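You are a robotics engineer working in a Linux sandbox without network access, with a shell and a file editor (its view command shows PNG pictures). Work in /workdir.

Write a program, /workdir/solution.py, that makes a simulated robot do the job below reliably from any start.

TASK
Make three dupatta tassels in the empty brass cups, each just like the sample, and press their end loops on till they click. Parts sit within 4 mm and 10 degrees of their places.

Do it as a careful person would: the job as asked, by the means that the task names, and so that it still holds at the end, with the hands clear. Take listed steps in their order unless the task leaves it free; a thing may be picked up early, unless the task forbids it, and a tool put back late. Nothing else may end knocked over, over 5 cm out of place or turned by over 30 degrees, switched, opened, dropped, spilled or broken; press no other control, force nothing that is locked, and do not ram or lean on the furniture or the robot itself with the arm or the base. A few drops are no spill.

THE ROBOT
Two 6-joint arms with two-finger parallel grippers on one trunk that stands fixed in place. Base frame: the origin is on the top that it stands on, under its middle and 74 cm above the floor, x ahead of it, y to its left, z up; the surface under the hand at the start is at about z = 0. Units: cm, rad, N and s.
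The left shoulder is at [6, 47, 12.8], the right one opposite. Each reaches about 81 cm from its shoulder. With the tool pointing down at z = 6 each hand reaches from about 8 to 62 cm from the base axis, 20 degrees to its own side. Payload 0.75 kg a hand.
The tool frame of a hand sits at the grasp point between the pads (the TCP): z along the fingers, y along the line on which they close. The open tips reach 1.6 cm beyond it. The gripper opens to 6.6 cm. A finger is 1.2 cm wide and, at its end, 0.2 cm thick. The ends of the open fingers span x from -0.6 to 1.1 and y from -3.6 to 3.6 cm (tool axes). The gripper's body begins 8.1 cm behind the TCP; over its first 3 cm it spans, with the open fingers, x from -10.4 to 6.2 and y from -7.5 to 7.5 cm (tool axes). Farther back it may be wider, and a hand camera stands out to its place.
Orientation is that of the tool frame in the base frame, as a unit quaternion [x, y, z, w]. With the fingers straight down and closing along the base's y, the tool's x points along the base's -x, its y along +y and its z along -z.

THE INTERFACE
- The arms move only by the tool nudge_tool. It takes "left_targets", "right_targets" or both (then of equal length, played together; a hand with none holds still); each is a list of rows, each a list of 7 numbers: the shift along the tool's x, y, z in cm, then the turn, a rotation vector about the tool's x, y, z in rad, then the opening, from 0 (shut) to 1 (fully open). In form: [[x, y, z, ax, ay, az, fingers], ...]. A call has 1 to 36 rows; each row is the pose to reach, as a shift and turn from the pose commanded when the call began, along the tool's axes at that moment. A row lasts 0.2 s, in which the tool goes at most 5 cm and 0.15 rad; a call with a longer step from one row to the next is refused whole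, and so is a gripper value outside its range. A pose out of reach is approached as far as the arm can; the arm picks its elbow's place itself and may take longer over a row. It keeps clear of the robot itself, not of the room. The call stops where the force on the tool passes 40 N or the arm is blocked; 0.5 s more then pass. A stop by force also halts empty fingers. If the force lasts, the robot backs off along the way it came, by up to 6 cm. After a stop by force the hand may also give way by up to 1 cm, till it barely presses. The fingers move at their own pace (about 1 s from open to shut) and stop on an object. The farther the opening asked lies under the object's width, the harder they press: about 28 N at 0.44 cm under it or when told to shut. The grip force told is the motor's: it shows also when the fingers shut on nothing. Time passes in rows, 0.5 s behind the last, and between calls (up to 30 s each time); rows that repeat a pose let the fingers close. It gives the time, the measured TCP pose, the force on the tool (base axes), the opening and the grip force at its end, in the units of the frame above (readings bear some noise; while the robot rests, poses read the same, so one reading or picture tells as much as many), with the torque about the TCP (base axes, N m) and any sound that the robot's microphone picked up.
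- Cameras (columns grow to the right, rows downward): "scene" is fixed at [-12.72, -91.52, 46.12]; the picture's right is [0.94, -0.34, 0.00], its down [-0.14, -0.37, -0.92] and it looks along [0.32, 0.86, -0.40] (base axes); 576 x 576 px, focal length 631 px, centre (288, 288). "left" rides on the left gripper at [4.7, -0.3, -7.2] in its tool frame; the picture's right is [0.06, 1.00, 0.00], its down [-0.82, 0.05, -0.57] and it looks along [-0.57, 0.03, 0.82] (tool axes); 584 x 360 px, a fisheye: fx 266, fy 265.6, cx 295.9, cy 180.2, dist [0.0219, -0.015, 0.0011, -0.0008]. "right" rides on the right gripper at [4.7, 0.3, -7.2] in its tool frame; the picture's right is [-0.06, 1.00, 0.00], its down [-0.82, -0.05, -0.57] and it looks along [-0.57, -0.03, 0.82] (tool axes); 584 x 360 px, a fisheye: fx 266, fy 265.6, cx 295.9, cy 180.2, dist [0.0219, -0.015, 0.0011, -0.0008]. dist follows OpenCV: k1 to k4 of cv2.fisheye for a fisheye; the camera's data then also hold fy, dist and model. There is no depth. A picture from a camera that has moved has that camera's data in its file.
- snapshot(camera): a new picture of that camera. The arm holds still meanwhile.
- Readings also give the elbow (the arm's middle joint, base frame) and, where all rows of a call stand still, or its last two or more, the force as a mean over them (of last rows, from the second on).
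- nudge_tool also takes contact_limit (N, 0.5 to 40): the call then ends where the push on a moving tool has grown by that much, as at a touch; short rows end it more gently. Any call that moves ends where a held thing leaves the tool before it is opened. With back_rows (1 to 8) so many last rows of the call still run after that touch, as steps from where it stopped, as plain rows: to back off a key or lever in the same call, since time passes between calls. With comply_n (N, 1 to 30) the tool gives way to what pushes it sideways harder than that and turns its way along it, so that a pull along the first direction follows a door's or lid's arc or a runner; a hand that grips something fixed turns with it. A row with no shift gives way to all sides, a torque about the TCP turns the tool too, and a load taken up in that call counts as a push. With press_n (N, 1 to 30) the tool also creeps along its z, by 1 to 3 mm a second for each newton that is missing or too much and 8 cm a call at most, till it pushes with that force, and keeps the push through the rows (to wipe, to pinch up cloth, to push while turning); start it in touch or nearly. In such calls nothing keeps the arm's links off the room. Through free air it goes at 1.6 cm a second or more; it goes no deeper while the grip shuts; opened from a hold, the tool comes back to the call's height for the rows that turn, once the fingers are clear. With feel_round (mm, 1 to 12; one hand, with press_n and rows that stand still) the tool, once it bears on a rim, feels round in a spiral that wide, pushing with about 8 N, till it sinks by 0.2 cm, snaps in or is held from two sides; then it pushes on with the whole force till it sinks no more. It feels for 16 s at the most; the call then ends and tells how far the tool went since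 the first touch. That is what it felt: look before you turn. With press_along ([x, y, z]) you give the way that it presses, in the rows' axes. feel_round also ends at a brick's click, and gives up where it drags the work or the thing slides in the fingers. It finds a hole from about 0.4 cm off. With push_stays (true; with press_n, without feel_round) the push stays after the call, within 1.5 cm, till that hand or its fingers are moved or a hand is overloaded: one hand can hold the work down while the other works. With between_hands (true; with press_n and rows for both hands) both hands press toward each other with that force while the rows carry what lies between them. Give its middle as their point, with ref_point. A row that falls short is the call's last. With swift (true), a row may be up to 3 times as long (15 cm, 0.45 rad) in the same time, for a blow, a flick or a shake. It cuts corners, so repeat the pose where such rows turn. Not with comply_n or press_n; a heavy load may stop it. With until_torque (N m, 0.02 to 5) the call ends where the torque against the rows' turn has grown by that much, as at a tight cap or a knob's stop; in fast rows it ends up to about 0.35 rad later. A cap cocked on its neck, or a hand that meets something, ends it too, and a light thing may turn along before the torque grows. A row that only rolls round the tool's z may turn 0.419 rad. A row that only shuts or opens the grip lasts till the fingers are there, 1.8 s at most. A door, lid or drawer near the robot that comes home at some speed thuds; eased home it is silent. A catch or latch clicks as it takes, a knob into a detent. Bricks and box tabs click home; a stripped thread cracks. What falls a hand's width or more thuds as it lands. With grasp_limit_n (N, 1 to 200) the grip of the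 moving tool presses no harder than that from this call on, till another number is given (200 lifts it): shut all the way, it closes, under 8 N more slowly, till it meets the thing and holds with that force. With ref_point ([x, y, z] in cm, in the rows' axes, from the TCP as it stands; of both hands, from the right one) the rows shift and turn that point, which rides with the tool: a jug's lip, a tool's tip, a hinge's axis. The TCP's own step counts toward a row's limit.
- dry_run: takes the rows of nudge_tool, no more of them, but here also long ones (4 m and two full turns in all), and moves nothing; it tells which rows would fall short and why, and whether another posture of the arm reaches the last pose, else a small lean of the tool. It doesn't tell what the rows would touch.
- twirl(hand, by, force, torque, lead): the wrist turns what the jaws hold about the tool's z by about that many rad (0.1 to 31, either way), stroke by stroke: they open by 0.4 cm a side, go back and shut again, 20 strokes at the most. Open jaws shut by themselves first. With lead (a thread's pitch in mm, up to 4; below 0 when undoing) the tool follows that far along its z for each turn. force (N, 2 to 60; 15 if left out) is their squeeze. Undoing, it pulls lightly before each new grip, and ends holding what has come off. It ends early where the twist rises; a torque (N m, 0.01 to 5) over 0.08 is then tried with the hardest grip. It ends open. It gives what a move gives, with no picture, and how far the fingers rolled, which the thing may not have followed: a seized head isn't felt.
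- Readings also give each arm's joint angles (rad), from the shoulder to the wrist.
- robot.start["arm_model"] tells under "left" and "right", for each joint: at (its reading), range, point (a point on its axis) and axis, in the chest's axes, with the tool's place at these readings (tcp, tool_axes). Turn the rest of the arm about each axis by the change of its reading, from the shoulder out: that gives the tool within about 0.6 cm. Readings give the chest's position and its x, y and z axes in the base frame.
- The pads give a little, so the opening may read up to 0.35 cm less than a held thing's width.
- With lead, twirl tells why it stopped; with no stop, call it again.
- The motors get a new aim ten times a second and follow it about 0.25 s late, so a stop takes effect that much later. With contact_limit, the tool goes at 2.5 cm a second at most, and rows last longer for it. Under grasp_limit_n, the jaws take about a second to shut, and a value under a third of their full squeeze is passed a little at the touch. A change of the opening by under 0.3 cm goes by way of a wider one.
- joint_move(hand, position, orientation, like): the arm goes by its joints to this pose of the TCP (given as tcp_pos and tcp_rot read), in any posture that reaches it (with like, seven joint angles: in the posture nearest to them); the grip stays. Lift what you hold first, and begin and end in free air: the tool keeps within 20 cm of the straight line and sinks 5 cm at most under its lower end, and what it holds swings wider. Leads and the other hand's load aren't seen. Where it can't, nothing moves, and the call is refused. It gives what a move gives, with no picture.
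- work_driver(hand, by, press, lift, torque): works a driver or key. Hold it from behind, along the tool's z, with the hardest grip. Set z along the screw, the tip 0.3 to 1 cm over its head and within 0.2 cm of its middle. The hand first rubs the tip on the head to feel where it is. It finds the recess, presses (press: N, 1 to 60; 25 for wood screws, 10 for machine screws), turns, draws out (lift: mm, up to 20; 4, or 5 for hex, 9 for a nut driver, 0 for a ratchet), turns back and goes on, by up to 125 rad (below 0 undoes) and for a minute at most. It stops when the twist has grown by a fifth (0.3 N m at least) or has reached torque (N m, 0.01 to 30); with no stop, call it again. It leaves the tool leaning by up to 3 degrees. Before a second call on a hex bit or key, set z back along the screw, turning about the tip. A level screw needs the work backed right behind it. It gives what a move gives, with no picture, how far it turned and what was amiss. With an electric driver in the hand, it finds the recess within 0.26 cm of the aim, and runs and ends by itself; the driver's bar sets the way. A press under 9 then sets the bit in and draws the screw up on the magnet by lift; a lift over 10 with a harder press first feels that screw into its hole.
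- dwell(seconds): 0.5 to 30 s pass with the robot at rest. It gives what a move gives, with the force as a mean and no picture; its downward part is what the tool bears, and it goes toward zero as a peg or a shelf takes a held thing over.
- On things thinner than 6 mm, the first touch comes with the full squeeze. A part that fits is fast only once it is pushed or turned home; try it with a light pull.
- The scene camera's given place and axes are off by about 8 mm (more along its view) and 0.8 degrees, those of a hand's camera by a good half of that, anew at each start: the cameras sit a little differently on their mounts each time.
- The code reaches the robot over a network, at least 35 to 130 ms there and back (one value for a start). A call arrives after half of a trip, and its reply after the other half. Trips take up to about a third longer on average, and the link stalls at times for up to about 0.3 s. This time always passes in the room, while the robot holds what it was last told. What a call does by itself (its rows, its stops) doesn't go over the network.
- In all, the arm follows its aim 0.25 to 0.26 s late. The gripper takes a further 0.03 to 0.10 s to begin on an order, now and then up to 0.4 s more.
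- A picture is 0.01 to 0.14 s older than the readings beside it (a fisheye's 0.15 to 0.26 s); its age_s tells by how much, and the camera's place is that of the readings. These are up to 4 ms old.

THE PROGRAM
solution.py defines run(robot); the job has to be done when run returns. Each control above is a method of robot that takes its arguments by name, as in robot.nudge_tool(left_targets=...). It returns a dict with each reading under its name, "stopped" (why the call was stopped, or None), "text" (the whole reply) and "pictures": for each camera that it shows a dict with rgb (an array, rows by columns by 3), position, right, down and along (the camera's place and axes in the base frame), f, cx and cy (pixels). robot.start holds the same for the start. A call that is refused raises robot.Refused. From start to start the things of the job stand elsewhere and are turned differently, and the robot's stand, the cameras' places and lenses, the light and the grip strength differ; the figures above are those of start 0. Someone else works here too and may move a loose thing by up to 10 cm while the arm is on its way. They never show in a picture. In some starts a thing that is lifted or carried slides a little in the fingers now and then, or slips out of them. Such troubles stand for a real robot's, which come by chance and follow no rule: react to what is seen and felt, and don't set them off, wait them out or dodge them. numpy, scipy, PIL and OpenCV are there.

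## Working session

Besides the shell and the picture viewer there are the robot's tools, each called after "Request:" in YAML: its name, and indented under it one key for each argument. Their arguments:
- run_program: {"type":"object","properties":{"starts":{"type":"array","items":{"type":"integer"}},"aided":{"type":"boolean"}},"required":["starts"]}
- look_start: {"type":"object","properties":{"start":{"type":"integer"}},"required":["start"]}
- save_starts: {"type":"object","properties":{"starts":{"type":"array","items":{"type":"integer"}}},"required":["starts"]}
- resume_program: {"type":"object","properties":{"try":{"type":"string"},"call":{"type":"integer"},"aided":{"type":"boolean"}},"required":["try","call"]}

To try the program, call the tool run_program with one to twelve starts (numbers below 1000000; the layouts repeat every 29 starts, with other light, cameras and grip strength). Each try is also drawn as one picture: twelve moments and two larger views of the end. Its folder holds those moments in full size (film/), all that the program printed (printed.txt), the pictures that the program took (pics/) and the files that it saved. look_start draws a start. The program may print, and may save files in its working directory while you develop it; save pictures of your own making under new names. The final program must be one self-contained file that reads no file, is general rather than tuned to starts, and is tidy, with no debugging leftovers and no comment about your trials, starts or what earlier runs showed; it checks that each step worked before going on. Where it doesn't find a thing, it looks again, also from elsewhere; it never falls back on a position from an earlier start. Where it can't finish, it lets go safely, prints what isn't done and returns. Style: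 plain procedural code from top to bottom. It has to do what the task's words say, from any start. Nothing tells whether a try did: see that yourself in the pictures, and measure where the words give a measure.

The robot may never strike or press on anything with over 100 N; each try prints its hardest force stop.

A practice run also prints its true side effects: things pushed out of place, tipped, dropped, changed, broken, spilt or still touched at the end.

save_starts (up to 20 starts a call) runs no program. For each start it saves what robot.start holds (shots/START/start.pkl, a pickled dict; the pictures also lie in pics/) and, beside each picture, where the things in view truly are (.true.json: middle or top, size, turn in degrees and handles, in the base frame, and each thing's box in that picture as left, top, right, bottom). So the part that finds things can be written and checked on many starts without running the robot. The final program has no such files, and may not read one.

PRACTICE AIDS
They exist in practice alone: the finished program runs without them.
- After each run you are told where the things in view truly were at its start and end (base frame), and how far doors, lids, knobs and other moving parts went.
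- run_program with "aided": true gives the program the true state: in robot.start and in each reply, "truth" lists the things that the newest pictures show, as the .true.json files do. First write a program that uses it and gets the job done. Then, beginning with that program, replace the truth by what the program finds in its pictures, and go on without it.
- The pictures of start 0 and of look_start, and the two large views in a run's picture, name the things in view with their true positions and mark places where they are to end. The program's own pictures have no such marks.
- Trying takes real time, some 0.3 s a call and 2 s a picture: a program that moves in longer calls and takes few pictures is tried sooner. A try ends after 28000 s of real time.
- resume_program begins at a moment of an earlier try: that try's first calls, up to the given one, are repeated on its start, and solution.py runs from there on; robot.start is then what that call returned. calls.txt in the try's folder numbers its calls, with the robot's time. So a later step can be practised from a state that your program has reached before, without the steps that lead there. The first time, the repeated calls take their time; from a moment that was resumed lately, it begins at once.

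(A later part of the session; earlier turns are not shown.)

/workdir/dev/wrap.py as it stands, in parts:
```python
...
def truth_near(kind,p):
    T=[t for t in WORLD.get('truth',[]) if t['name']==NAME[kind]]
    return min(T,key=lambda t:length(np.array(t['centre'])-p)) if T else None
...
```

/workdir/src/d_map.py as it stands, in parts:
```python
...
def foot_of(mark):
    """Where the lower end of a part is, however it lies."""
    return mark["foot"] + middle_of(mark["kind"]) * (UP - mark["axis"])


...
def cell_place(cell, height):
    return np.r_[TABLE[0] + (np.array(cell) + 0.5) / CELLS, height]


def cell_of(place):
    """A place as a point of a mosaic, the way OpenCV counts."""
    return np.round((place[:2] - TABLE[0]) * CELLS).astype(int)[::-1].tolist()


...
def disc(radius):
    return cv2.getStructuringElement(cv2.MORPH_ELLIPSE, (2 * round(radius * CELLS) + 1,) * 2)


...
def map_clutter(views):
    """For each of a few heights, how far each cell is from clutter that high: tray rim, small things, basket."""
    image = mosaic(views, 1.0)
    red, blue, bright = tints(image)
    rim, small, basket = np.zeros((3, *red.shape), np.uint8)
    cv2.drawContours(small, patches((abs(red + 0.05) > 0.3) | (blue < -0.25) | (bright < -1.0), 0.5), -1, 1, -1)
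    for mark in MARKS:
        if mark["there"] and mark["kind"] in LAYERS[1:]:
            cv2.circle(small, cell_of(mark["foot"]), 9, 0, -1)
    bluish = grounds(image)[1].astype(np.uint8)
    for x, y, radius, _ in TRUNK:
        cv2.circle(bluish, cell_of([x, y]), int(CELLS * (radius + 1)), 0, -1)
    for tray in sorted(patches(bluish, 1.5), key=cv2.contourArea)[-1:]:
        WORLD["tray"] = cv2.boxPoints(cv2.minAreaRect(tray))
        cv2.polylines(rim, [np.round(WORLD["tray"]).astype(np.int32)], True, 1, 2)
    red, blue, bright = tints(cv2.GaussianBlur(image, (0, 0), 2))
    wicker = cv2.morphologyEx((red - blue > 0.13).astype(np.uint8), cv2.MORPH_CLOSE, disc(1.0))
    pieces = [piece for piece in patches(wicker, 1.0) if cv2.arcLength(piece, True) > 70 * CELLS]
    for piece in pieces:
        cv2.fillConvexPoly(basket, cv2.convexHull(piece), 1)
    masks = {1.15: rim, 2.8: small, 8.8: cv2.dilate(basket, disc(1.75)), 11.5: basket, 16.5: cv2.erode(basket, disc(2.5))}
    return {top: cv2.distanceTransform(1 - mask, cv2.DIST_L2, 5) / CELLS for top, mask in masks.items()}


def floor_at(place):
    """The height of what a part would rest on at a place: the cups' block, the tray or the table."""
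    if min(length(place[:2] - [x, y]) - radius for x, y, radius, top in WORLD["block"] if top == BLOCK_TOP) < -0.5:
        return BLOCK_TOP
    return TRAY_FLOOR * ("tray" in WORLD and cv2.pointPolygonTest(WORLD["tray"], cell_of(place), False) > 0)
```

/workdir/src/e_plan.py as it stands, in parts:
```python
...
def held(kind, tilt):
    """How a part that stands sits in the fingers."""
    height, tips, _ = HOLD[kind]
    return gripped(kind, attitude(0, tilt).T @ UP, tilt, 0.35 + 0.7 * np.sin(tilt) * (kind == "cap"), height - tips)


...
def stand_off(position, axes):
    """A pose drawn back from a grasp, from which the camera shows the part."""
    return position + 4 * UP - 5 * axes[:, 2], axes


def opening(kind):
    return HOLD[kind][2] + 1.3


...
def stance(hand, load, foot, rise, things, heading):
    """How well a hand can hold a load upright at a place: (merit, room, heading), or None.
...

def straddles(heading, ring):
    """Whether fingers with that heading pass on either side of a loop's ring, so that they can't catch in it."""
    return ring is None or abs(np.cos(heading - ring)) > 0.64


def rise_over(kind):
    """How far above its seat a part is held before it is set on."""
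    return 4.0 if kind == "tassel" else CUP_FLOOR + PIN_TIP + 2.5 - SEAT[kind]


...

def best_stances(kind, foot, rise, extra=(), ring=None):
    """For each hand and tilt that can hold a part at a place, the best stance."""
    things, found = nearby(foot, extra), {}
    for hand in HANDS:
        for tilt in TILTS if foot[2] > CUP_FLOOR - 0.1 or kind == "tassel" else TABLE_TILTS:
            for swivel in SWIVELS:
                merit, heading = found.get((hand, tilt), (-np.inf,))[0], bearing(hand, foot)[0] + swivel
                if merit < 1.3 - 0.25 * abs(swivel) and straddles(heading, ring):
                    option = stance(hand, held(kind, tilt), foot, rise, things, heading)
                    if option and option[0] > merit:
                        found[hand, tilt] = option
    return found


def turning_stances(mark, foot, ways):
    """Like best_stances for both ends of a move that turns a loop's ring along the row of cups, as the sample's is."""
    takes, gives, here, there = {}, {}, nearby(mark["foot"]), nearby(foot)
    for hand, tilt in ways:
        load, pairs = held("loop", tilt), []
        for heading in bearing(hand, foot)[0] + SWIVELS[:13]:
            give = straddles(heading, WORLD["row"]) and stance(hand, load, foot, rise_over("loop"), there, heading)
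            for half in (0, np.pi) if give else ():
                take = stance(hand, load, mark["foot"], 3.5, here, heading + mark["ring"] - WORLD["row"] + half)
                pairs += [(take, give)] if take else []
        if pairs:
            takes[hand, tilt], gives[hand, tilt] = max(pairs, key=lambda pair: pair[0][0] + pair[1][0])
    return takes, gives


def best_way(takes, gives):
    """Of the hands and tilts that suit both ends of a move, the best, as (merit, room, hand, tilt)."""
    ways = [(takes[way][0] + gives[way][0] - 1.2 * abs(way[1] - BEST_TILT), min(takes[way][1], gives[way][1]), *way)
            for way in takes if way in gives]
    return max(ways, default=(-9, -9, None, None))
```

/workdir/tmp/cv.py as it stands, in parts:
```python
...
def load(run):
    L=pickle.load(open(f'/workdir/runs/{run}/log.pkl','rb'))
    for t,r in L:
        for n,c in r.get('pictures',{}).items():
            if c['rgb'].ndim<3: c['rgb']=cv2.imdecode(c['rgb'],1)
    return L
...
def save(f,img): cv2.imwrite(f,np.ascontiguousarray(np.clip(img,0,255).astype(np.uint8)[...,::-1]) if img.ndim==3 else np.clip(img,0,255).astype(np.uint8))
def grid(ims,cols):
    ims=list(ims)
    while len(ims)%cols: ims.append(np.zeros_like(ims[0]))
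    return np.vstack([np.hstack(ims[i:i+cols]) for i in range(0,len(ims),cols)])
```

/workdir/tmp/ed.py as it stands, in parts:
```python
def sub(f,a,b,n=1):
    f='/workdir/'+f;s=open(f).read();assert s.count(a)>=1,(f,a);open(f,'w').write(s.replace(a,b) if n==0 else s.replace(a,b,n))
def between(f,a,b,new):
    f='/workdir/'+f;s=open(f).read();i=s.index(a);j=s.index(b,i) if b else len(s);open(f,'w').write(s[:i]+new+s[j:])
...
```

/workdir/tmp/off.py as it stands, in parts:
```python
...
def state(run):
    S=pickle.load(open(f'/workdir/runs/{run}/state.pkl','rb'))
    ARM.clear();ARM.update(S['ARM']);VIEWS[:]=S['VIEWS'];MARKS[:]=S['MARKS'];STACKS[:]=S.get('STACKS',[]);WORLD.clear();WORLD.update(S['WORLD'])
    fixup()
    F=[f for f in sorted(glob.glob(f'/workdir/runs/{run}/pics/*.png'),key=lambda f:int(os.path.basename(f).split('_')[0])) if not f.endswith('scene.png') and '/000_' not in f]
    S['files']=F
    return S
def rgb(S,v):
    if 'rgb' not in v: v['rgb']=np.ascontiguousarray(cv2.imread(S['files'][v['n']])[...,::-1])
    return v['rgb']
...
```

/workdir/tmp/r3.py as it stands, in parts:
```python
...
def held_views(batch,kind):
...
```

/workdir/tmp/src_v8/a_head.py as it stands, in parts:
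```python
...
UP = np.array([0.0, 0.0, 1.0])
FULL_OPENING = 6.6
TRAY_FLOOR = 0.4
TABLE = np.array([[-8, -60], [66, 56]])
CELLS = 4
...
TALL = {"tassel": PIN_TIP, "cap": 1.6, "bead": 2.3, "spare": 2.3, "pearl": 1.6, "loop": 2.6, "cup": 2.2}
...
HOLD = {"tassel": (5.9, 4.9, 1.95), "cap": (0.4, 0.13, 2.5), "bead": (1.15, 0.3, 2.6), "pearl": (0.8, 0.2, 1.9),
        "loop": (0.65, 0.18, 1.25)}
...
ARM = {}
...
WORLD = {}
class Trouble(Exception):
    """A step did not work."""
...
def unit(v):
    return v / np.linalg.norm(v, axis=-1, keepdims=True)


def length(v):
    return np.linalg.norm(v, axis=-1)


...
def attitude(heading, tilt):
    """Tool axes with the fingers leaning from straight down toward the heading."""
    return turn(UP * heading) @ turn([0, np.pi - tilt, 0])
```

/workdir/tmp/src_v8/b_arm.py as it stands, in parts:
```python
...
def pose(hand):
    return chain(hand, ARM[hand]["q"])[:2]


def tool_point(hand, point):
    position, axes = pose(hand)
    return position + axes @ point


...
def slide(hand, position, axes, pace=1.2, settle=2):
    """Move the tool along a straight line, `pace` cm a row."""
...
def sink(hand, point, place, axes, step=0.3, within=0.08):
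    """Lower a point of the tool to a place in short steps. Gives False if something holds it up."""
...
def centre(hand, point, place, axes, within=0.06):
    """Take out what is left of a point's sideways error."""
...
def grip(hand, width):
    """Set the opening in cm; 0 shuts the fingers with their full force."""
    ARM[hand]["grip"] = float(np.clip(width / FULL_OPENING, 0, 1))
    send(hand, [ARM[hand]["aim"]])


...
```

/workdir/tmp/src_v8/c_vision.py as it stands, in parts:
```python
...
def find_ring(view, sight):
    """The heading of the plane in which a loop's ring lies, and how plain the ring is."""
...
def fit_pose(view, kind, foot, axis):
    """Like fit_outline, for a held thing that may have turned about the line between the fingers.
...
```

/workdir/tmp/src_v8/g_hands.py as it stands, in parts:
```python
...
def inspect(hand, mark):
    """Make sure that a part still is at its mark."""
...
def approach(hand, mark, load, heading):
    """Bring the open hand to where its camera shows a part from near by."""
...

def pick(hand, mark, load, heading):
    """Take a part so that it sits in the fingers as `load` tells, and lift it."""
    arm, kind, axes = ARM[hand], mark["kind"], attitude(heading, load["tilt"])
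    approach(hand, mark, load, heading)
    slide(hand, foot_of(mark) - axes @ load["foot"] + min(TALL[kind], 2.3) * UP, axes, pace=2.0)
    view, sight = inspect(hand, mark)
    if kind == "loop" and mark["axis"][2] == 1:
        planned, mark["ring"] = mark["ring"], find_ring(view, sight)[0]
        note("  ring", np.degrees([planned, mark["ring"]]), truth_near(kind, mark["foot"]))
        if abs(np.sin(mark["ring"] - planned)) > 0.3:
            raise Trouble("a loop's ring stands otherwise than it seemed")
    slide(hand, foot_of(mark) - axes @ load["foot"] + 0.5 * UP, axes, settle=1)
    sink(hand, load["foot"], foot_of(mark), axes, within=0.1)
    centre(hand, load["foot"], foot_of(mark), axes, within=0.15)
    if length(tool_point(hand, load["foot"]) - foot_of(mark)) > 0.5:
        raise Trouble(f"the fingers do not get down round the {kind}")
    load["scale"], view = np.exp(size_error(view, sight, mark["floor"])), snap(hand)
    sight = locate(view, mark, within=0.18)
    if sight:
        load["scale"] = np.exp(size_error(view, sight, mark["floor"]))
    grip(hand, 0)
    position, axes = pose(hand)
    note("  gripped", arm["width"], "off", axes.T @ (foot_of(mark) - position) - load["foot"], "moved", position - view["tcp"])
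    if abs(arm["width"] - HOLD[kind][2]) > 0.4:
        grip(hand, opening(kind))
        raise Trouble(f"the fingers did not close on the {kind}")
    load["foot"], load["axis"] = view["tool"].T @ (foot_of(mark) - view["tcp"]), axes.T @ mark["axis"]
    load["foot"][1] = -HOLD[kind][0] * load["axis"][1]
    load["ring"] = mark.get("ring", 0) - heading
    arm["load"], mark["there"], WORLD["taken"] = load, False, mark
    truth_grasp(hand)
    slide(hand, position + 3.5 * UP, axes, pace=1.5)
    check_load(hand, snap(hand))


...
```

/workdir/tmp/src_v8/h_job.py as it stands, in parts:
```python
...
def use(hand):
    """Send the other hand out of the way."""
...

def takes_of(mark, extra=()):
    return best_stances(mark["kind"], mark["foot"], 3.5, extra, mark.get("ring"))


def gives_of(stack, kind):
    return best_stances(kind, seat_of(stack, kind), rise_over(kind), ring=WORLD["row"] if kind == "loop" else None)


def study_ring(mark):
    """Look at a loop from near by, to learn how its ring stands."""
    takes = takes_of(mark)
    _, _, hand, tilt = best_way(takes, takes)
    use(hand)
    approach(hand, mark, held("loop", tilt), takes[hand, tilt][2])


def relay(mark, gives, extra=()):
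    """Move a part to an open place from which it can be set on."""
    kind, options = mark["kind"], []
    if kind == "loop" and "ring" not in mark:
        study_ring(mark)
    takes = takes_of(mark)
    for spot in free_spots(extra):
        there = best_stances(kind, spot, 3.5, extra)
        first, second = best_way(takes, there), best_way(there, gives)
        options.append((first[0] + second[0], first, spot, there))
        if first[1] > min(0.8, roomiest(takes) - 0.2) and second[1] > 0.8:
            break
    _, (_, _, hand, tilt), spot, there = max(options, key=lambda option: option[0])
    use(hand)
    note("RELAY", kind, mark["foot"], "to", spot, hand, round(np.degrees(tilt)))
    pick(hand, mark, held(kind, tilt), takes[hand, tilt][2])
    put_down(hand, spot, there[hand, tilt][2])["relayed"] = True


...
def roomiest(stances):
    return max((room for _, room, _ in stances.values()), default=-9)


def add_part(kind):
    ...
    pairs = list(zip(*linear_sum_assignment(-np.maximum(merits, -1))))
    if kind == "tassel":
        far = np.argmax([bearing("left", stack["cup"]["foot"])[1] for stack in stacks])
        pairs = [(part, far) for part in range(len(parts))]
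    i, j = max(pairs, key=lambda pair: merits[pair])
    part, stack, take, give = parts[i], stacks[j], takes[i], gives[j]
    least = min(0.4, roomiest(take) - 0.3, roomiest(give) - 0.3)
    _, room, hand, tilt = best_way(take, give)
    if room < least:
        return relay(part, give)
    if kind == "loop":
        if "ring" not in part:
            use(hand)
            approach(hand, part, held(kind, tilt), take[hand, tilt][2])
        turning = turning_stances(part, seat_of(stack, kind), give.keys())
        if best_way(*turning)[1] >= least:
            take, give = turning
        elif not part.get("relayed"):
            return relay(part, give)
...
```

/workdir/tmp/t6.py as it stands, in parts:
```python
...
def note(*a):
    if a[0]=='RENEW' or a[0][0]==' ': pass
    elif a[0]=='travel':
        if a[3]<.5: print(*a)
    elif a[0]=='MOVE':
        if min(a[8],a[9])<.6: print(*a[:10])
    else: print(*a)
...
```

View /workdir/tmp/a.png

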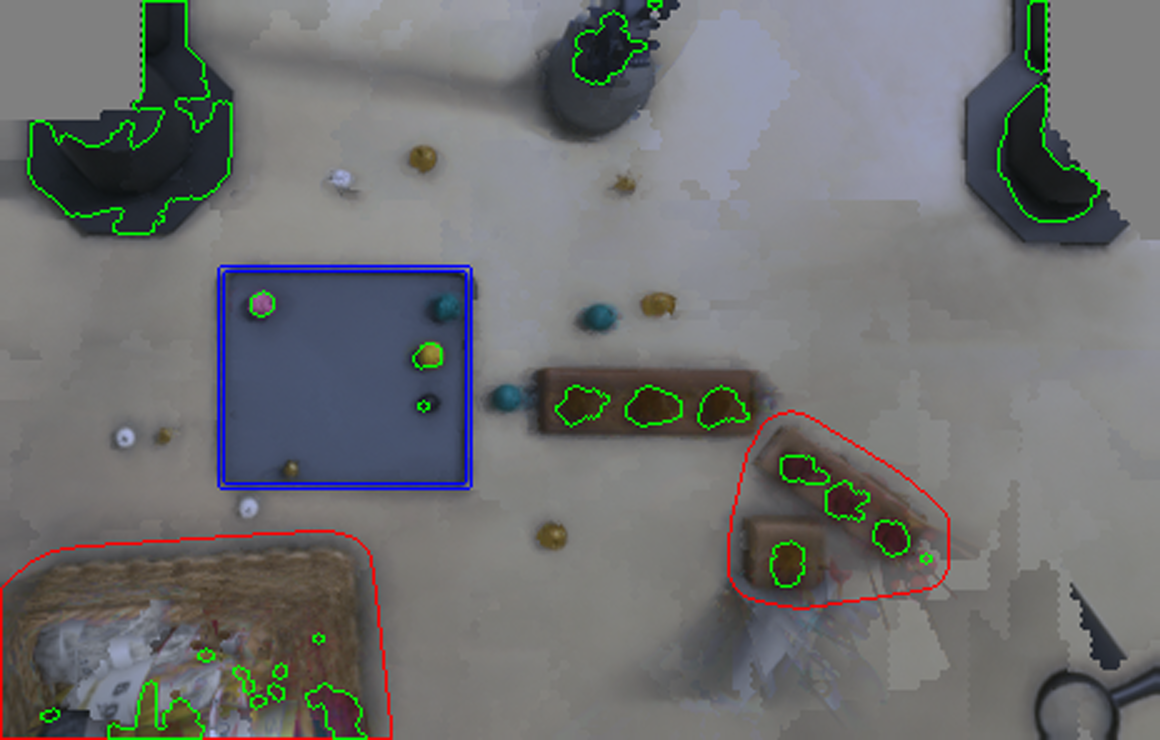

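```bash
cd /workdir/tmp; python3 - <<'E'
from ed import *
sub(M,"""    wicker = cv2.morphologyEx((red - blue > 0.13).astype(np.uint8), cv2.MORPH_CLOSE, disc(1.0))
""","""    wicker = cv2.morphologyEx((red - blue > 0.13).astype(np.uint8), cv2.MORPH_CLOSE, disc(1.0))
    for x, y, radius, _ in WORLD["fixtures"]:
        cv2.circle(wicker, cell_of([x, y]), int(CELLS * (radius + 1)), 0, -1)
""")
sub(H,"TRAY_FLOOR = 0.4\n","TRAY_FLOOR, TRAY_RIM = 0.4, 1.15\n")
sub(M,"masks = {1.15: rim, 2.8: small, 8.8: cv2.dilate(basket, disc(1.75)), 11.5: basket, 16.5: cv2.erode(basket, disc(2.5))}",
"masks = {TRAY_RIM: rim, 2.8: small,\n             8.8: cv2.dilate(basket, disc(1.75)), 11.5: basket, 16.5: cv2.erode(basket, disc(2.5))}")
between(P,"def straddles(","def rise_over",'''def runs_along(heading, line):
    """Whether a heading is about that of a line, if there is one.

    Fingers that head along a loop's ring pass on either side of it, so that they can't catch in it."""
    return line is None or abs(np.cos(heading - line)) > 0.64


''')
sub(P,"def best_stances(kind, foot, rise, extra=(), ring=None):\n    \"\"\"For each hand and tilt that can hold a part at a place, the best stance.\"\"\"",
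"def best_stances(kind, foot, rise, extra=(), line=None):\n    \"\"\"For each hand and tilt that can hold a part at a place, the best stance; it heads along the line, if given.\"\"\"")
sub(P,"straddles(heading, ring)","runs_along(heading, line)")
sub(P,'give = straddles(heading, WORLD["row"])','give = runs_along(heading, WORLD["row"])')
sub(J,'ring=WORLD["row"] if kind','line=WORLD["row"] if kind')
between(J,"def takes_of(","def gives_of",'''def takes_of(mark, extra=()):
    """The stances to take a part in. A loop is taken across its ring only where there is no room otherwise."""
    takes = best_stances(mark["kind"], mark["foot"], 3.5, extra, mark.get("ring"))
    if "ring" in mark and roomiest(takes) < 0:
        return max(takes, best_stances("loop", mark["foot"], 3.5, extra), key=roomiest)
    return takes


''')
sub(J,'''def relay(mark, gives, extra=()):
    """Move a part to an open place from which it can be set on."""
    kind, options = mark["kind"], []
    if kind == "loop" and "ring" not in mark:
        study_ring(mark)
    takes = takes_of(mark)
''','''def cornered(mark, takes):
    """Whether a part is a cap that the tray's rim keeps the fingers from getting down round."""
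    on_tray = mark["kind"] == "cap" and mark["floor"] > TRAY_FLOOR / 2 and floor_at(mark["foot"]) == TRAY_FLOOR
    if not on_tray or mark.get("raked"):
        return False
    row, column = cell_of(mark["foot"])[::-1]
    return WORLD["clutter"][TRAY_RIM][row, column] < 3 and (roomiest(takes) < 0.25 or mark.get("missed", False))


def rake(mark):
    """Push a cap toward the middle of the tray with one finger, whose tip passes over the rim."""
    inward = unit(cell_place(WORLD["tray"].mean(0)[::-1], mark["foot"][2]) - mark["foot"])
    lift = (TRAY_RIM - TRAY_FLOOR) * UP
    takes = best_stances("cap", mark["foot"] + lift, 3.5, line=np.arctan2(inward[0], -inward[1]))
    _, _, hand, tilt = best_way(takes, takes)
    use(hand)
    load, heading, mark["raked"] = held("cap", tilt), takes[hand, tilt][2], True
    note("RAKE", mark["foot"], hand, round(np.degrees(tilt)), np.degrees(heading), takes[hand, tilt][1])
    load["foot"] = load["foot"] - load["axis"] * lift[2]
    close_in(hand, mark, load, heading)
    position, axes = pose(hand)
    push = axes[:, 1] * np.sign(axes[:, 1] @ inward)
    slide(hand, position + 3.2 * push, axes, pace=0.4)
    note("  raked", tool_point(hand, load["foot"]) - mark["foot"], push)
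    mark["foot"] = mark["foot"] + (3.2 - FINGER_PLAY) * push
    slide(hand, *stand_off(position + (3.2 - FINGER_PLAY) * push, axes), pace=2.0)
    inspect(hand, mark)


def relay(mark, gives, extra=()):
    """Move a part to an open place from which it can be set on."""
    kind, options = mark["kind"], []
    if kind == "loop" and "ring" not in mark:
        study_ring(mark)
    if cornered(mark, takes_of(mark)):
        rake(mark)
    takes = takes_of(mark)
''')
sub(J,'''    if room < least:
        return relay(part, give)
''','''    if cornered(part, take):
        return rake(part)
    if room < least:
        return relay(part, give)
''')
sub(H,"FULL_OPENING = 6.6\n","FULL_OPENING, FINGER_PLAY = 6.6, 0.65\n")
sub(P,"return HOLD[kind][2] + 1.3","return HOLD[kind][2] + 2 * FINGER_PLAY")
between(G,"def pick(","    load[\"scale\"], view = ",'''def close_in(hand, mark, load, heading):
    """Lower the open fingers round a part till it sits between them as `load` tells. Gives the last view and sight."""
    kind, axes = mark["kind"], attitude(heading, load["tilt"])
    approach(hand, mark, load, heading)
    slide(hand, foot_of(mark) - axes @ load["foot"] + min(TALL[kind], 2.3) * UP, axes, pace=2.0)
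    view, sight = inspect(hand, mark)
    if kind == "loop" and mark["axis"][2] == 1:
        planned, mark["ring"] = mark["ring"], find_ring(view, sight)[0]
        note("  ring", np.degrees([planned, mark["ring"]]), truth_near(kind, mark["foot"]))
        if abs(np.sin(mark["ring"] - planned)) > 0.3:
            raise Trouble("a loop's ring stands otherwise than it seemed")
    slide(hand, foot_of(mark) - axes @ load["foot"] + 0.5 * UP, axes, settle=1)
    sink(hand, load["foot"], foot_of(mark), axes, within=0.1)
    centre(hand, load["foot"], foot_of(mark), axes, within=0.15)
    miss = tool_point(hand, load["foot"]) - foot_of(mark)
    if length(miss[:2]) > 0.45 or miss[2] > (0.28 if kind == "cap" else 0.6):
        mark["missed"] = True
        raise Trouble(f"the fingers do not get down round the {kind}")
    return view, sight


def pick(hand, mark, load, heading):
    """Take a part so that it sits in the fingers as `load` tells, and lift it."""
    arm, kind = ARM[hand], mark["kind"]
    view, sight = close_in(hand, mark, load, heading)
''')
sub(G,'''        grip(hand, opening(kind))
        raise Trouble(f"the fingers did not close''','''        grip(hand, opening(kind))
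        mark["missed"] = True
        raise Trouble(f"the fingers did not close''')
E
sed -n '/^def close_in/,/^def heading_for/p' ../src/g_hands.py; sed -n 420,456p ../runs/021_start28/out.txt | cut -c1-200; sed -n 430,460p ../runs/021_start24/out.txt | cut -c1-200
```

```text
def close_in(hand, mark, load, heading):
    """Lower the open fingers round a part till it sits between them as `load` tells. Gives the last view and sight."""
    kind, axes = mark["kind"], attitude(heading, load["tilt"])
    approach(hand, mark, load, heading)
    slide(hand, foot_of(mark) - axes @ load["foot"] + min(TALL[kind], 2.3) * UP, axes, pace=2.0)
    view, sight = inspect(hand, mark)
    if kind == "loop" and mark["axis"][2] == 1:
        planned, mark["ring"] = mark["ring"], find_ring(view, sight)[0]
        note("  ring", np.degrees([planned, mark["ring"]]), truth_near(kind, mark["foot"]))
        if abs(np.sin(mark["ring"] - planned)) > 0.3:
            raise Trouble("a loop's ring stands otherwise than it seemed")
    slide(hand, foot_of(mark) - axes @ load["foot"] + 0.5 * UP, axes, settle=1)
    sink(hand, load["foot"], foot_of(mark), axes, within=0.1)
    centre(hand, load["foot"], foot_of(mark), axes, within=0.15)
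    miss = tool_point(hand, load["foot"]) - foot_of(mark)
    if length(miss[:2]) > 0.45 or miss[2] > (0.28 if kind == "cap" else 0.6):
        mark["missed"] = True
        raise Trouble(f"the fingers do not get down round the {kind}")
    return view, sight


def pick(hand, mark, load, heading):
    """Take a part so that it sits in the fingers as `load` tells, and lift it."""
    arm, kind = ARM[hand], mark["kind"]
    view, sight = close_in(hand, mark, load, heading)
    load["scale"], view = np.exp(size_error(view, sight, mark["floor"])), snap(hand)
    sight = locate(view, mark, within=0.18)
    if sight:
        load["scale"] = np.exp(size_error(view, sight, mark["floor"]))
    grip(hand, 0)
    position, axes = pose(hand)
    note("  gripped", arm["width"], "off", axes.T @ (foot_of(mark) - position) - load["foot"], "moved", position - view["tcp"])
    if abs(arm["width"] - HOLD[kind][2]) > 0.4:
        grip(hand, opening(kind))
        mark["missed"] = True
        raise Trouble(f"the fingers did not close on the {kind}")
    load["foot"], load["axis"] = view["tool"].T @ (foot_of(mark) - view["tcp"]), axes.T @ mark["axis"]
    load["foot"][1] = -HOLD[kind][0] * load["axis"][1]
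    load["ring"] = mark.get("ring", 0) - heading
    arm["load"], mark["there"], WORLD["taken"] = load, False, mark
    truth_grasp(hand)
    slide(hand, position + 3.5 * UP, axes, pace=1.5)
    check_load(hand, snap(hand))


def heading_for(hand, foot, rise, heading):
  pin moved [-0.04  0.06  0.  ]
   sink [-0.06  0.14  0.18] 0
   sink [-0.03  0.03 -0.05] 0
  seated [-0.03  0.03 -0.  ] | T-e [-0.06 -0.17  0.  ] tilt 0
   sight pearl (0.92, 1.0, 0.044, array([-0.06,  0.09,  0.08], dtype=float32))
  located [-0.04 -0.   -0.  ] | T-e [-0.06 -0.14  0.  ] tilt 0
RELAY pearl [ 14.49 -36.22  -0.  ] to [42.  0.  0.] right -24 call 403 pic 97
travel right 25
   sight pearl (0.88, 1.0, -0.019, array([-0.06,  0.11,  0.4 ], dtype=float32))
  located [0.   0.03 0.  ] | T-e [-0.29 -0.11 -0.  ] tilt 0
   sight pearl (0.99, 1.0, 0.017, array([-0.06,  0.09, -0.21], dtype=float32))
  located [0.03 0.   0.  ] | T-e [-0.32 -0.12 -0.  ] tilt 0
   sink [-0.02 -0.    0.2 ] 0.08
   sink [ 0.03  0.01 -0.02] 0.04
   sight pearl (0.99, 1.0, 0.019, array([-0.07,  0.09, -0.32], dtype=float32))
  located [0.01 0.01 0.  ] | T-e [-0.33 -0.13 -0.  ] tilt 0
  gripped 1.82 off [ 0.01  0.02 -0.02] moved [-0.01 -0.01 -0.  ]
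  grasp | T-e [-0.34 -0.11  0.  ] tilt 0
  load [0. 0. 0.] turned 27 match 0.96 width 1.82 | T-e [-0.25 -0.08  0.06] tilt 0
TURNED pearl 27 | T-e [-0.25 -0.08  0.06] tilt 0 call 414 pic 101
  refit -0.8 14.999999999999996
TROUBLE the pearl has turned too far in the fingers 568.5 call 414 pic 101
Setback: the pearl has turned too far in the fingers
ASIDE pearl [18.   -3.    0.92] right up [ 0.12 -0.28  0.95] fingers [ 0.37 -0.41 -0.83] call 416 pic 101
travel right 28
  load [ 0.02 -0.01  0.01] turned 7 match 0.98 width 1.82 | T-e [-0.18 -0.1  -0.01] tilt 10
   sink [ 0.05 -0.04  0.37] 0
   sink [ 0.02 -0.03  0.1 ] 0.04
   sink [ 0.01 -0.01 -0.01] 0.02
  down [ 0.01 -0.01 -0.01] | T-e [-0.21 -0.09 -0.02] tilt 10
RENEW right [ 0.    0.01 -0.03 -0.    0.02 -0.01] call 424 pic 102
travel right 27
   sight pearl (0.78, 1.0, 0.01, array([-0.05,  0.08, -0.05], dtype=float32))
  hole 1.13 [-0.04  0.03  1.  ]
EXAMINED pearl [18.  -3.   0.8] (array([18.13, -3.21,  0.8 ]), array([0., 0., 1.])) {'name': 'pearl bead', 'centre': [18.0, -3.3, 0.8], 'size': [1.9, 2.0, 1.6], 'yaw': -18.0, 'tilt': 0, 'foot_top_z': 
travel right 27
MOVE pearl [18.13 -3.21  0.  ] to [27.54 17.24  1.8 ] left 18 rooms 2.3 4.4 headings [-76.42 -54.1 ] 597.8 call 428 pic 103
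  tip [ 0.02 -0.04 12.9 ] guess [ 0.   -0.09  8.2 ] 1.0 | T-tip [-0.25  0.17] tilt 0
   sink [-0.04 -0.09  0.36] 0.02
   sink [-0.05 -0.08  0.11] 0.06
   centre [-0.07  0.02 -0.07]
   centre [ 0.05 -0.05 -0.11]
   centre [-0.14  0.09 -0.13]
   centre [ 0.09 -0.02 -0.19]
  hover [ 0.09 -0.02 -0.19] | T-e [-0.32  0.1   0.05] tilt 0
   sink [0.05 0.08 1.07] 0.06
   sink [0.01 0.06 0.9 ] 0.13
   sink [0.02 0.   0.65] 0.11
   sink [-0.07  0.    0.43] 0.12
   sink [0.04 0.02 0.16] 0.08
   sink [ 0.06 -0.04  0.01] 0.07
  entered [ 0.06 -0.04 -0.99] | T-e [-0.3   0.11  0.09] tilt 0
  load [0.03 0.08 0.11] turned 15 match 0.64 width 1.77 | T-e [-0.23  0.07  0.21] tilt 0
TURNED pearl 15 | T-e [-0.23  0.07  0.21] tilt 0 call 436 pic 123
MISSED pearl [-0.18 -0.13 -1.08] | T-e [-0.23  0.07  0.21] tilt 0 call 436 pic 123
   sight bead (1.0, 1.0, -0.038, array([-0.78,  0.17, -0.53], dtype=float32))
  located [-0.16 -0.26  0.  ] | T-e [-0.08  0.48 -0.49] tilt 0
  load [-0.03 -0.07 -0.09] turned 13 match 1.0 width 1.77 | T-e [-0.28  0.03  0.04] tilt 0
TURNED pearl 13 | T-e [-0.28  0.03  0.04] tilt 0 call 440 pic 125
travel right 1
  load [-0.01 -0.02 -0.01] turned 2 match 0.94 width 1.77 | T-e [-0.29  0.05  0.05] tilt 3
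   sight bead (0.98, 1.0, 0.008, array([-0.82,  0.18, -0.37], dtype=float32))
  located [ 0.01 -0.05  0.  ] | T-e [-0.25  0.18  0.05] tilt 0
  tip [ 0.03 -0.01 12.9 ] guess [ 0.01 -0.05  8.2 ] 1.0 | T-tip [-0.27  0.14] tilt 0
   sink [ 0.02 -0.02  0.48] 0.07
   sink [-0.02 -0.06 -0.04] 0
   centre [ 0.05 -0.08 -0.12]
   centre [ 0.02  0.1  -0.12]
```

```bash
cd /workdir/tmp; rm -f a.png; cat r3.py r4.py; python3 - <<'E'
from off import *
ims=[]
for run,ns in(('021_start28',(99,100,101)),('021_start24',(121,122,124))):
    S=state(run)
    for n in ns: ims.append(cv2.resize(rgb(S,S['ALL'][n])[90:210,230:350],None,fx=4,fy=4,interpolation=cv2.INTER_CUBIC))
save('/workdir/tmp/a.png',grid(ims,3))
E
```

```text
from off import *
import off
def held_views(batch,kind):
    for d in sorted(glob.glob(f'/workdir/runs/{batch}_*')):
        run=os.path.basename(d)
        try: S=state(run)
        except Exception: continue
        for v in S['ALL'][23:]:
            r=S['CALLS'][v['call']-1][2]
            T=[t for t in r.get('truth',[]) if t['name']==NAME[kind]]
            if not T or abs(v['width']-HOLD[kind][2])>.35: continue
            t=min(T,key=lambda t:length(np.array(t['centre'])-v['tcp']))
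            if length(np.array(t['centre'])-v['tcp'])>(3 if kind=='tassel' else 2.6): continue
            q=v['tool'];tilt=np.arctan2(q[2,0],-q[2,2]);L=max((held(kind,tilt),held(kind,-tilt)),key=lambda L:(q@L['axis'])[2])
            rgb(S,v)
            yield run,v,t,v['tcp']+q@L['foot'],q@L['axis']
if __name__=='__main__':
    import inspect as ins
    src=open('/workdir/src/c_vision.py').read()
    a=src.index('def find_hole');b=src.index('def find_ring')
    old=src[a:b]
    variants={'old':old}
    for k in (2,3,5):
        variants[k]=old.replace('colours(view)[..., 1], (0, 0)',f'np.clip(tinted(view,"bead")*{k},0,colours(view)[..., 1]), (0, 0)')
    R={k:[] for k in variants}
    for run,v,t,foot,axis in held_views('020','bead'):
        for k,s in variants.items():
            exec(s,off.__dict__)
            sight=fit_pose(v,'bead',foot,axis)
            R[k].append((np.degrees(np.arccos(min((v['axes']@sight['axis'])[2],1))),t['tilt'],np.degrees(np.arccos(axis[2]))))
    for k,r in R.items():
        r=np.array(r);e=abs(r[:,0]-r[:,1]);print(k,len(r),np.round(np.percentile(e,[50,90,97]),1),np.round(np.sort(e)[-8:],1))
from r3 import *
for kind in sys.argv[2:]:
  R=[]
  for run,v,t,foot,axis in held_views(sys.argv[1],kind):
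    s=fit_pose(v,kind,foot,axis)
    est=np.degrees(np.arccos(min((v['axes']@s['axis'])[2],1))) if s else -1
    R.append(abs(est-t['tilt']))
    if abs(est-t['tilt'])>6 or s['match']<.62: print(run,v['n'],'true',t['tilt'],'guess',round(np.degrees(np.arccos(axis[2]))),'est',round(est),s and round(s['match'],2))
  print(kind,len(R),np.round(np.percentile(R,[50,90,97]),1))
```

View /workdir/tmp/a.png

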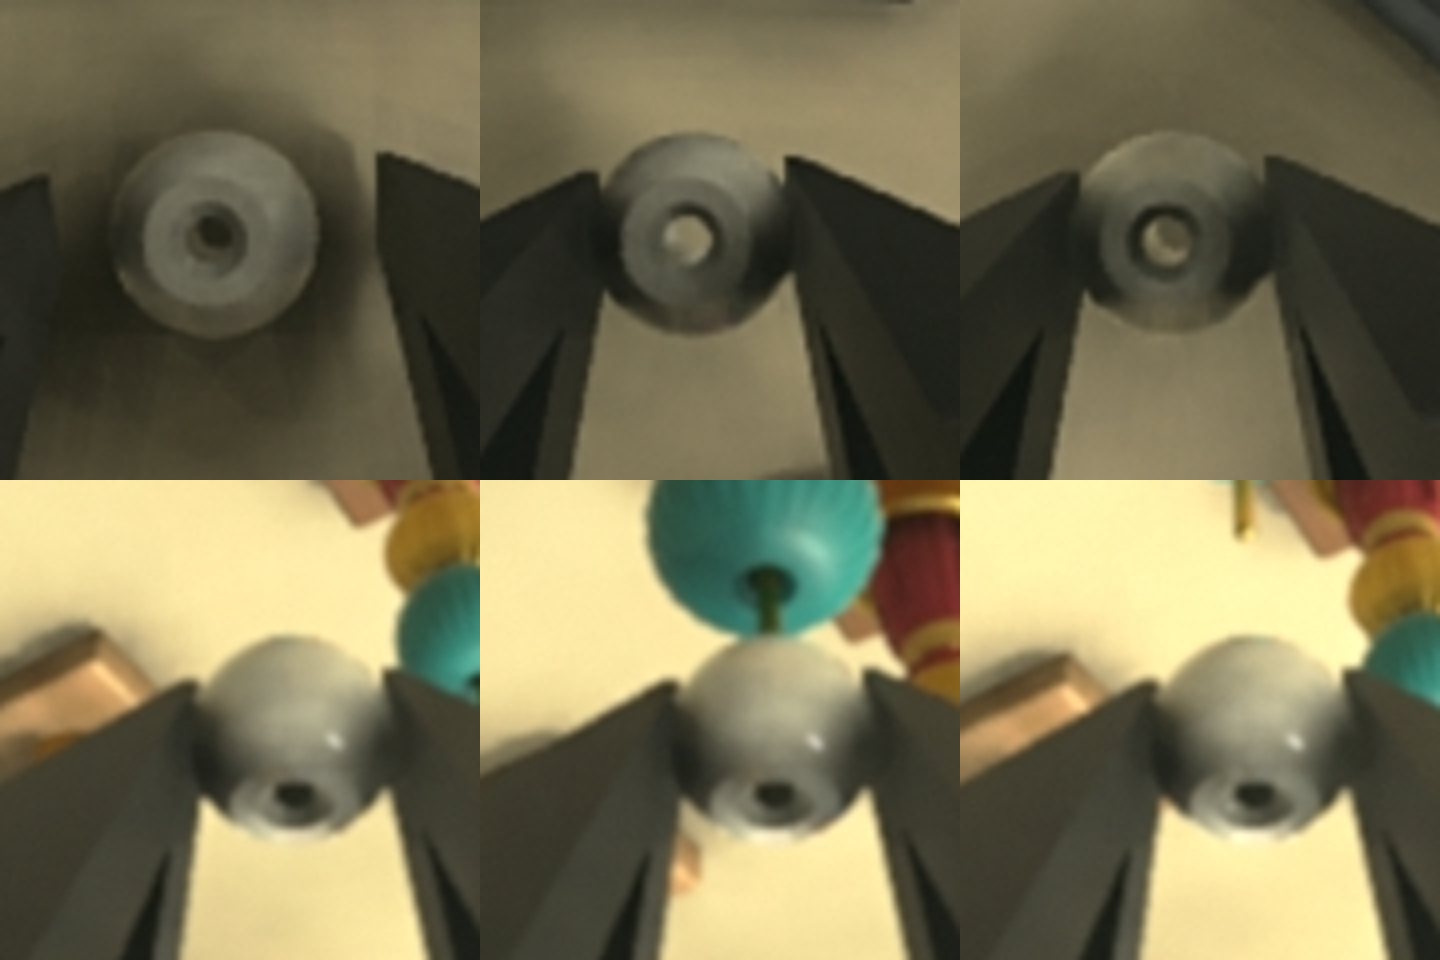

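```bash
cd /workdir/tmp; cat > r5.py <<'E'
from r3 import *
for kind in ('pearl','bead'):
 R=[]
 for b in ('018','020','021'):
  for run,v,t,foot,axis in held_views(b,kind):
    s=fit_pose(v,kind,foot,axis)
    if not s: continue
    est=np.degrees(np.arccos(min((v['axes']@s['axis'])[2],1)))
    R.append(abs(est-t['tilt']))
    if abs(est-t['tilt'])>6 or t['tilt']>8: print(run,v['n'],'true',t['tilt'],'guess',round(np.degrees(np.arccos(axis[2]))),'est',round(est),round(s['match'],2),'ray',round(float(unit(v['eye']-foot)@axis),3))
 print(kind,len(R),np.round(np.percentile(R,[50,90,97]),1))
E
python3 r5.py
```

```text
018_start8 108 true 25 guess 0 est 23 0.89 ray 0.755
020_start13 102 true 0 guess 0 est 6 0.96 ray 0.882
020_start13 103 true 0 guess 0 est 6 0.94 ray 0.883
020_start20 104 true 0 guess 1 est 7 0.95 ray 0.64
020_start8 115 true 0 guess 0 est 6 1.0 ray 0.749
021_start24 122 true 0 guess 0 est 15 0.64 ray 0.713
021_start24 126 true 3 guess 0 est 14 0.88 ray 0.681
021_start28 100 true 0 guess 0 est 27 0.96 ray 0.995
021_start28 101 true 10 guess 2 est 13 0.98 ray 0.994
pearl 332 [1.9 3.9 5.3]
018_start3 129 true 13 guess 0 est 11 0.57 ray 0.742
020_start11 89 true 0 guess 0 est 7 0.96 ray 0.996
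020_start11 90 true 12 guess 12 est 12 0.98 ray 0.988
020_start23 109 true 0 guess 0 est 8 0.93 ray 0.995
020_start23 111 true 13 guess 3 est 14 0.95 ray 0.96
020_start3 65 true 9 guess 0 est 9 0.98 ray 0.735
020_start8 84 true 11 guess 10 est 11 1.0 ray 0.993
021_start31 76 true 19 guess 0 est 0 0.55 ray 0.744
021_start31 77 true 19 guess 0 est 20 0.98 ray 0.748
021_start31 78 true 2 guess 20 est 20 0.51 ray 0.72
021_start31 79 true 2 guess 20 est 20 0.57 ray 0.716
021_start31 80 true 1 guess 20 est 20 0.51 ray 0.716
021_start31 81 true 2 guess 21 est 21 0.54 ray 0.717
021_start31 82 true 1 guess 20 est 20 0.57 ray 0.722
021_start31 83 true 2 guess 20 est 20 0.58 ray 0.717
021_start31 84 true 2 guess 20 est 20 0.44 ray 0.715
021_start31 85 true 1 guess 20 est 20 0.46 ray 0.722
021_start31 86 true 1 guess 20 est 20 0.5 ray 0.722
021_start31 87 true 2 guess 20 est 20 0.53 ray 0.717
021_start31 88 true 2 guess 20 est 20 0.56 ray 0.72
021_start31 89 true 2 guess 20 est 20 0.46 ray 0.721
021_start31 90 true 3 guess 20 est 20 0.57 ray 0.719
021_start31 91 true 2 guess 20 est 20 0.54 ray 0.723
021_start38 83 true 17 guess 0 est 14 1.0 ray 0.726
bead 345 [ 1.   3.  18.1]
```

```bash
cd /workdir/tmp; grep -vE '^   (sink|centre|sight)|^travel' ../runs/021_start31/out.txt | awk '/MOVE bead/{n++} n>=2' | head -70 | cut -c1-170; rm -f a.png; python3 - <<'E'
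from off import *
ims=[]
for run,ns in(('021_start31',(75,76,77,78,79,80)),('021_start24',(125,126,127))):
    S=state(run)
    for n in ns: ims.append(cv2.resize(rgb(S,S['ALL'][n])[60:220,215:375],None,fx=2.5,fy=2.5,interpolation=cv2.INTER_CUBIC))
save('/workdir/tmp/a.png',grid(ims,3))
E
```

```text
MOVE bead [ 52.9  -17.51   0.  ] to [32.87  4.46  1.8 ] right 18 rooms 1.3 2.7 headings [-27.84  62.43] 387.0 call 261 pic 69
  located [ 0.02  0.02 -0.  ] | T-e [-0.02  0.88  0.05] tilt 0
TROUBLE a bead is not where it was 393.6 call 265 pic 71
Setback: a bead is not where it was
  candidates bead [(1.0, array([ 58.52, -15.11,   1.15]))]
  hole 0.84 [-0.03 -0.    1.  ]
EXAMINED bead [ 58.52 -15.11   1.15] (array([ 58.47, -15.12,   1.15]), array([0., 0., 1.])) {'name': 'large bead', 'centre': [58.5, -14.2, 1.2], 'size': [2.6, 2.7, 2.3], 
MOVE bead [ 58.47 -15.12   0.  ] to [32.87  4.46  1.8 ] right 18 rooms 1.5 2.7 headings [-13.72  62.43] 405.4 call 272 pic 73
  located [0.11 0.04 0.  ] | T-e [-0.08  0.88  0.05] tilt 0
  located [-0.01  0.   -0.  ] | T-e [-0.07  0.88  0.05] tilt 0
  located [-0.02  0.01  0.  ] | T-e [-0.05  0.87  0.05] tilt 0
  gripped 2.31 off [-0.12 -0.02 -0.39] moved [ 0.05  0.01 -0.08]
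  grasp | T-e [-0.51  1.05  0.53] tilt 19
  load [0.03 0.04 0.02] turned 0 match 0.54 width 2.3 | T-e [-0.55  0.95  0.54] tilt 19
  load [-0.06 -0.03 -0.19] turned 20 match 0.98 width 2.3 | T-e [-0.59  0.29  0.26] tilt 19
TURNED bead 20 | T-e [-0.59  0.29  0.26] tilt 19 call 285 pic 78
  refit 1.8 -14.999999999999996
  load [0.   0.02 0.  ] turned 2 match 0.89 width 2.3 | T-e [-0.52  0.18  0.21] tilt 2
  located [0.01 0.06 0.  ] | T-e [-0.38  0.58 -0.  ] tilt 0
  tip [-0.05 -0.02 12.9 ] guess [0.01 0.06 6.6 ] 1.0 | T-tip [-0.32  0.66] tilt 0
  hover [-0.01 -0.05  0.13] | T-e [-0.55  0.19  0.27] tilt 2
  entered [-0.04 -0.   -0.31] | T-e [-0.52  0.25  0.26] tilt 2
MISSED bead [-0.04 -0.   -0.31] | T-e [-0.52  0.25  0.26] tilt 2 call 299 pic 80
  located [-0.1  -0.28  0.  ] | T-e [-0.28  0.86 -0.45] tilt 0
  load [-0.01  0.   -0.  ] turned 2 match 0.85 width 2.31 | T-e [-0.51  0.22  0.28] tilt 2
  refit 1.6 0.0
  load [-0.  0. -0.] turned 2 match 0.98 width 2.31 | T-e [-0.5   0.24  0.22] tilt 1
  located [0.01 0.04 0.  ] | T-e [-0.37  0.6  -0.  ] tilt 0
  tip [-0.03 -0.03 12.9 ] guess [0.01 0.04 6.6 ] 1.0 | T-tip [-0.34  0.66] tilt 0
  hover [0.04 0.05 0.05] | T-e [-0.5   0.19  0.25] tilt 1
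  entered [-0.01 -0.04 -0.3 ] | T-e [-0.56  0.18  0.24] tilt 2
MISSED bead [-0.01 -0.04 -0.3 ] | T-e [-0.56  0.18  0.24] tilt 2 call 319 pic 84
  located [-0.1  -0.24  0.  ] | T-e [-0.27  0.84 -0.45] tilt 0
  load [-0.    0.01 -0.  ] turned 2 match 0.87 width 2.31 | T-e [-0.58  0.25  0.29] tilt 1
  refit 1.6 0.0
  load [ 0. -0.  0.] turned 3 match 0.96 width 2.31 | T-e [-0.57  0.29  0.31] tilt 1
  located [-0.03  0.    0.  ] | T-e [-0.34  0.64 -0.  ] tilt 0
  tip [-0.04 -0.06 12.9 ] guess [-0.03  0.    6.6 ] 1.0 | T-tip [-0.32  0.7 ] tilt 0
  hover [ 0.   -0.04  0.02] | T-e [-0.55  0.25  0.18] tilt 1
  entered [-0.05 -0.09 -0.35] | T-e [-0.49  0.21  0.29] tilt 2
MISSED bead [-0.15 -0.26 -0.35] | T-e [-0.49  0.21  0.29] tilt 2 call 335 pic 88
  located [-0.09 -0.24  0.  ] | T-e [-0.25  0.88 -0.45] tilt 0
  load [-0.01  0.   -0.  ] turned 2 match 0.85 width 2.3 | T-e [-0.5   0.19  0.22] tilt 2
  refit 1.6 0.0
  load [-0.  0. -0.] turned 2 match 1.0 width 2.3 | T-e [-0.53  0.2   0.3 ] tilt 3
  located [-0.    0.03  0.  ] | T-e [-0.36  0.6  -0.  ] tilt 0
  tip [-0.03 -0.06 12.9 ] guess [-0.    0.03  6.6 ] 1.0 | T-tip [-0.33  0.7 ] tilt 0
  hover [-0.01  0.01 -0.03] | T-e [-0.54  0.15  0.32] tilt 2
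  entered [-0.06 -0.07 -1.16] | T-e [-0.5   0.22  0.31] tilt 2
  load [ 0. -0.  0.] turned 5 match 0.98 width 2.3 | T-e [-0.5   0.22  0.31] tilt 2
  located [-0.02 -0.08  0.  ] | T-e [-0.35  0.58 -0.  ] tilt 1
  pin moved [-0.03 -0.13  0.  ]
  seated [ 0.04 -0.03  0.2 ] | T-e [-0.5   0.17  0.25] tilt 2
  located [-0.1   0.04  0.  ] | T-e [-0.37  0.6   0.05] tilt 0
MOVE bead [ 21.85 -42.92  -0.01] to [32.73 -2.53  1.8 ] right 42 rooms 0.5 4.3 headings [124.42  58.99] 500.3 call 359 pic 93
  located [ 0.05 -0.11  0.01] | T-e [0.39 0.54 0.05] tilt 0
  located [ 0.   -0.01  0.  ] | T-e [0.39 0.55 0.05] tilt 0
  located [ 0.05 -0.02 -0.  ] | T-e [0.34 0.57 0.05] tilt 0
  gripped 2.55 off [-0.01 -0.   -0.02] moved [ 0.01 -0.01 -0.05]
  grasp | T-e [0.33 0.59 0.1 ] tilt 0
  load [-0.03 -0.01 -0.02] turned 0 match 0.9 width 2.55 | T-e [ 0.31  0.53 -0.  ] tilt 0
  load [ 0.05 -0.    0.03] turned 0 match 0.94 width 2.49 | T-e [-0.16  0.82  0.02] tilt 4
  tip [-0.15 -0.24 12.9 ] guess None 1.0 | T-tip [-0.18  0.77] tilt 0
  hover [-0.05  0.02 -0.11] | T-e [-0.11  0.73  0.  ] tilt 4
  entered [ 0.02 -0.05 -1.  ] | T-e [-0.18  0.79 -0.06] tilt 4
  load [-0.01 -0.01 -0.  ] turned 0 match 0.96 width 2.49 | T-e [-0.19  0.8  -0.06] tilt 4
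  seated [-0.03  0.06  0.1 ] | T-e [-0.21  0.78 -0.05] tilt 3
  located [ 0.02 -0.04  0.  ] | T-e [-0.25  0.57  0.05] tilt 0
MOVE pearl [17.88 -2.18  0.01] to [32.99 11.47  1.8 ] left 18 rooms 4.3 4.3 headings [-76.42 -52.78] 554.0 call 392 pic 100
  located [ 0.08  0.02 -0.01] | T-e [-0.25  0.35 -0.  ] tilt 0
```

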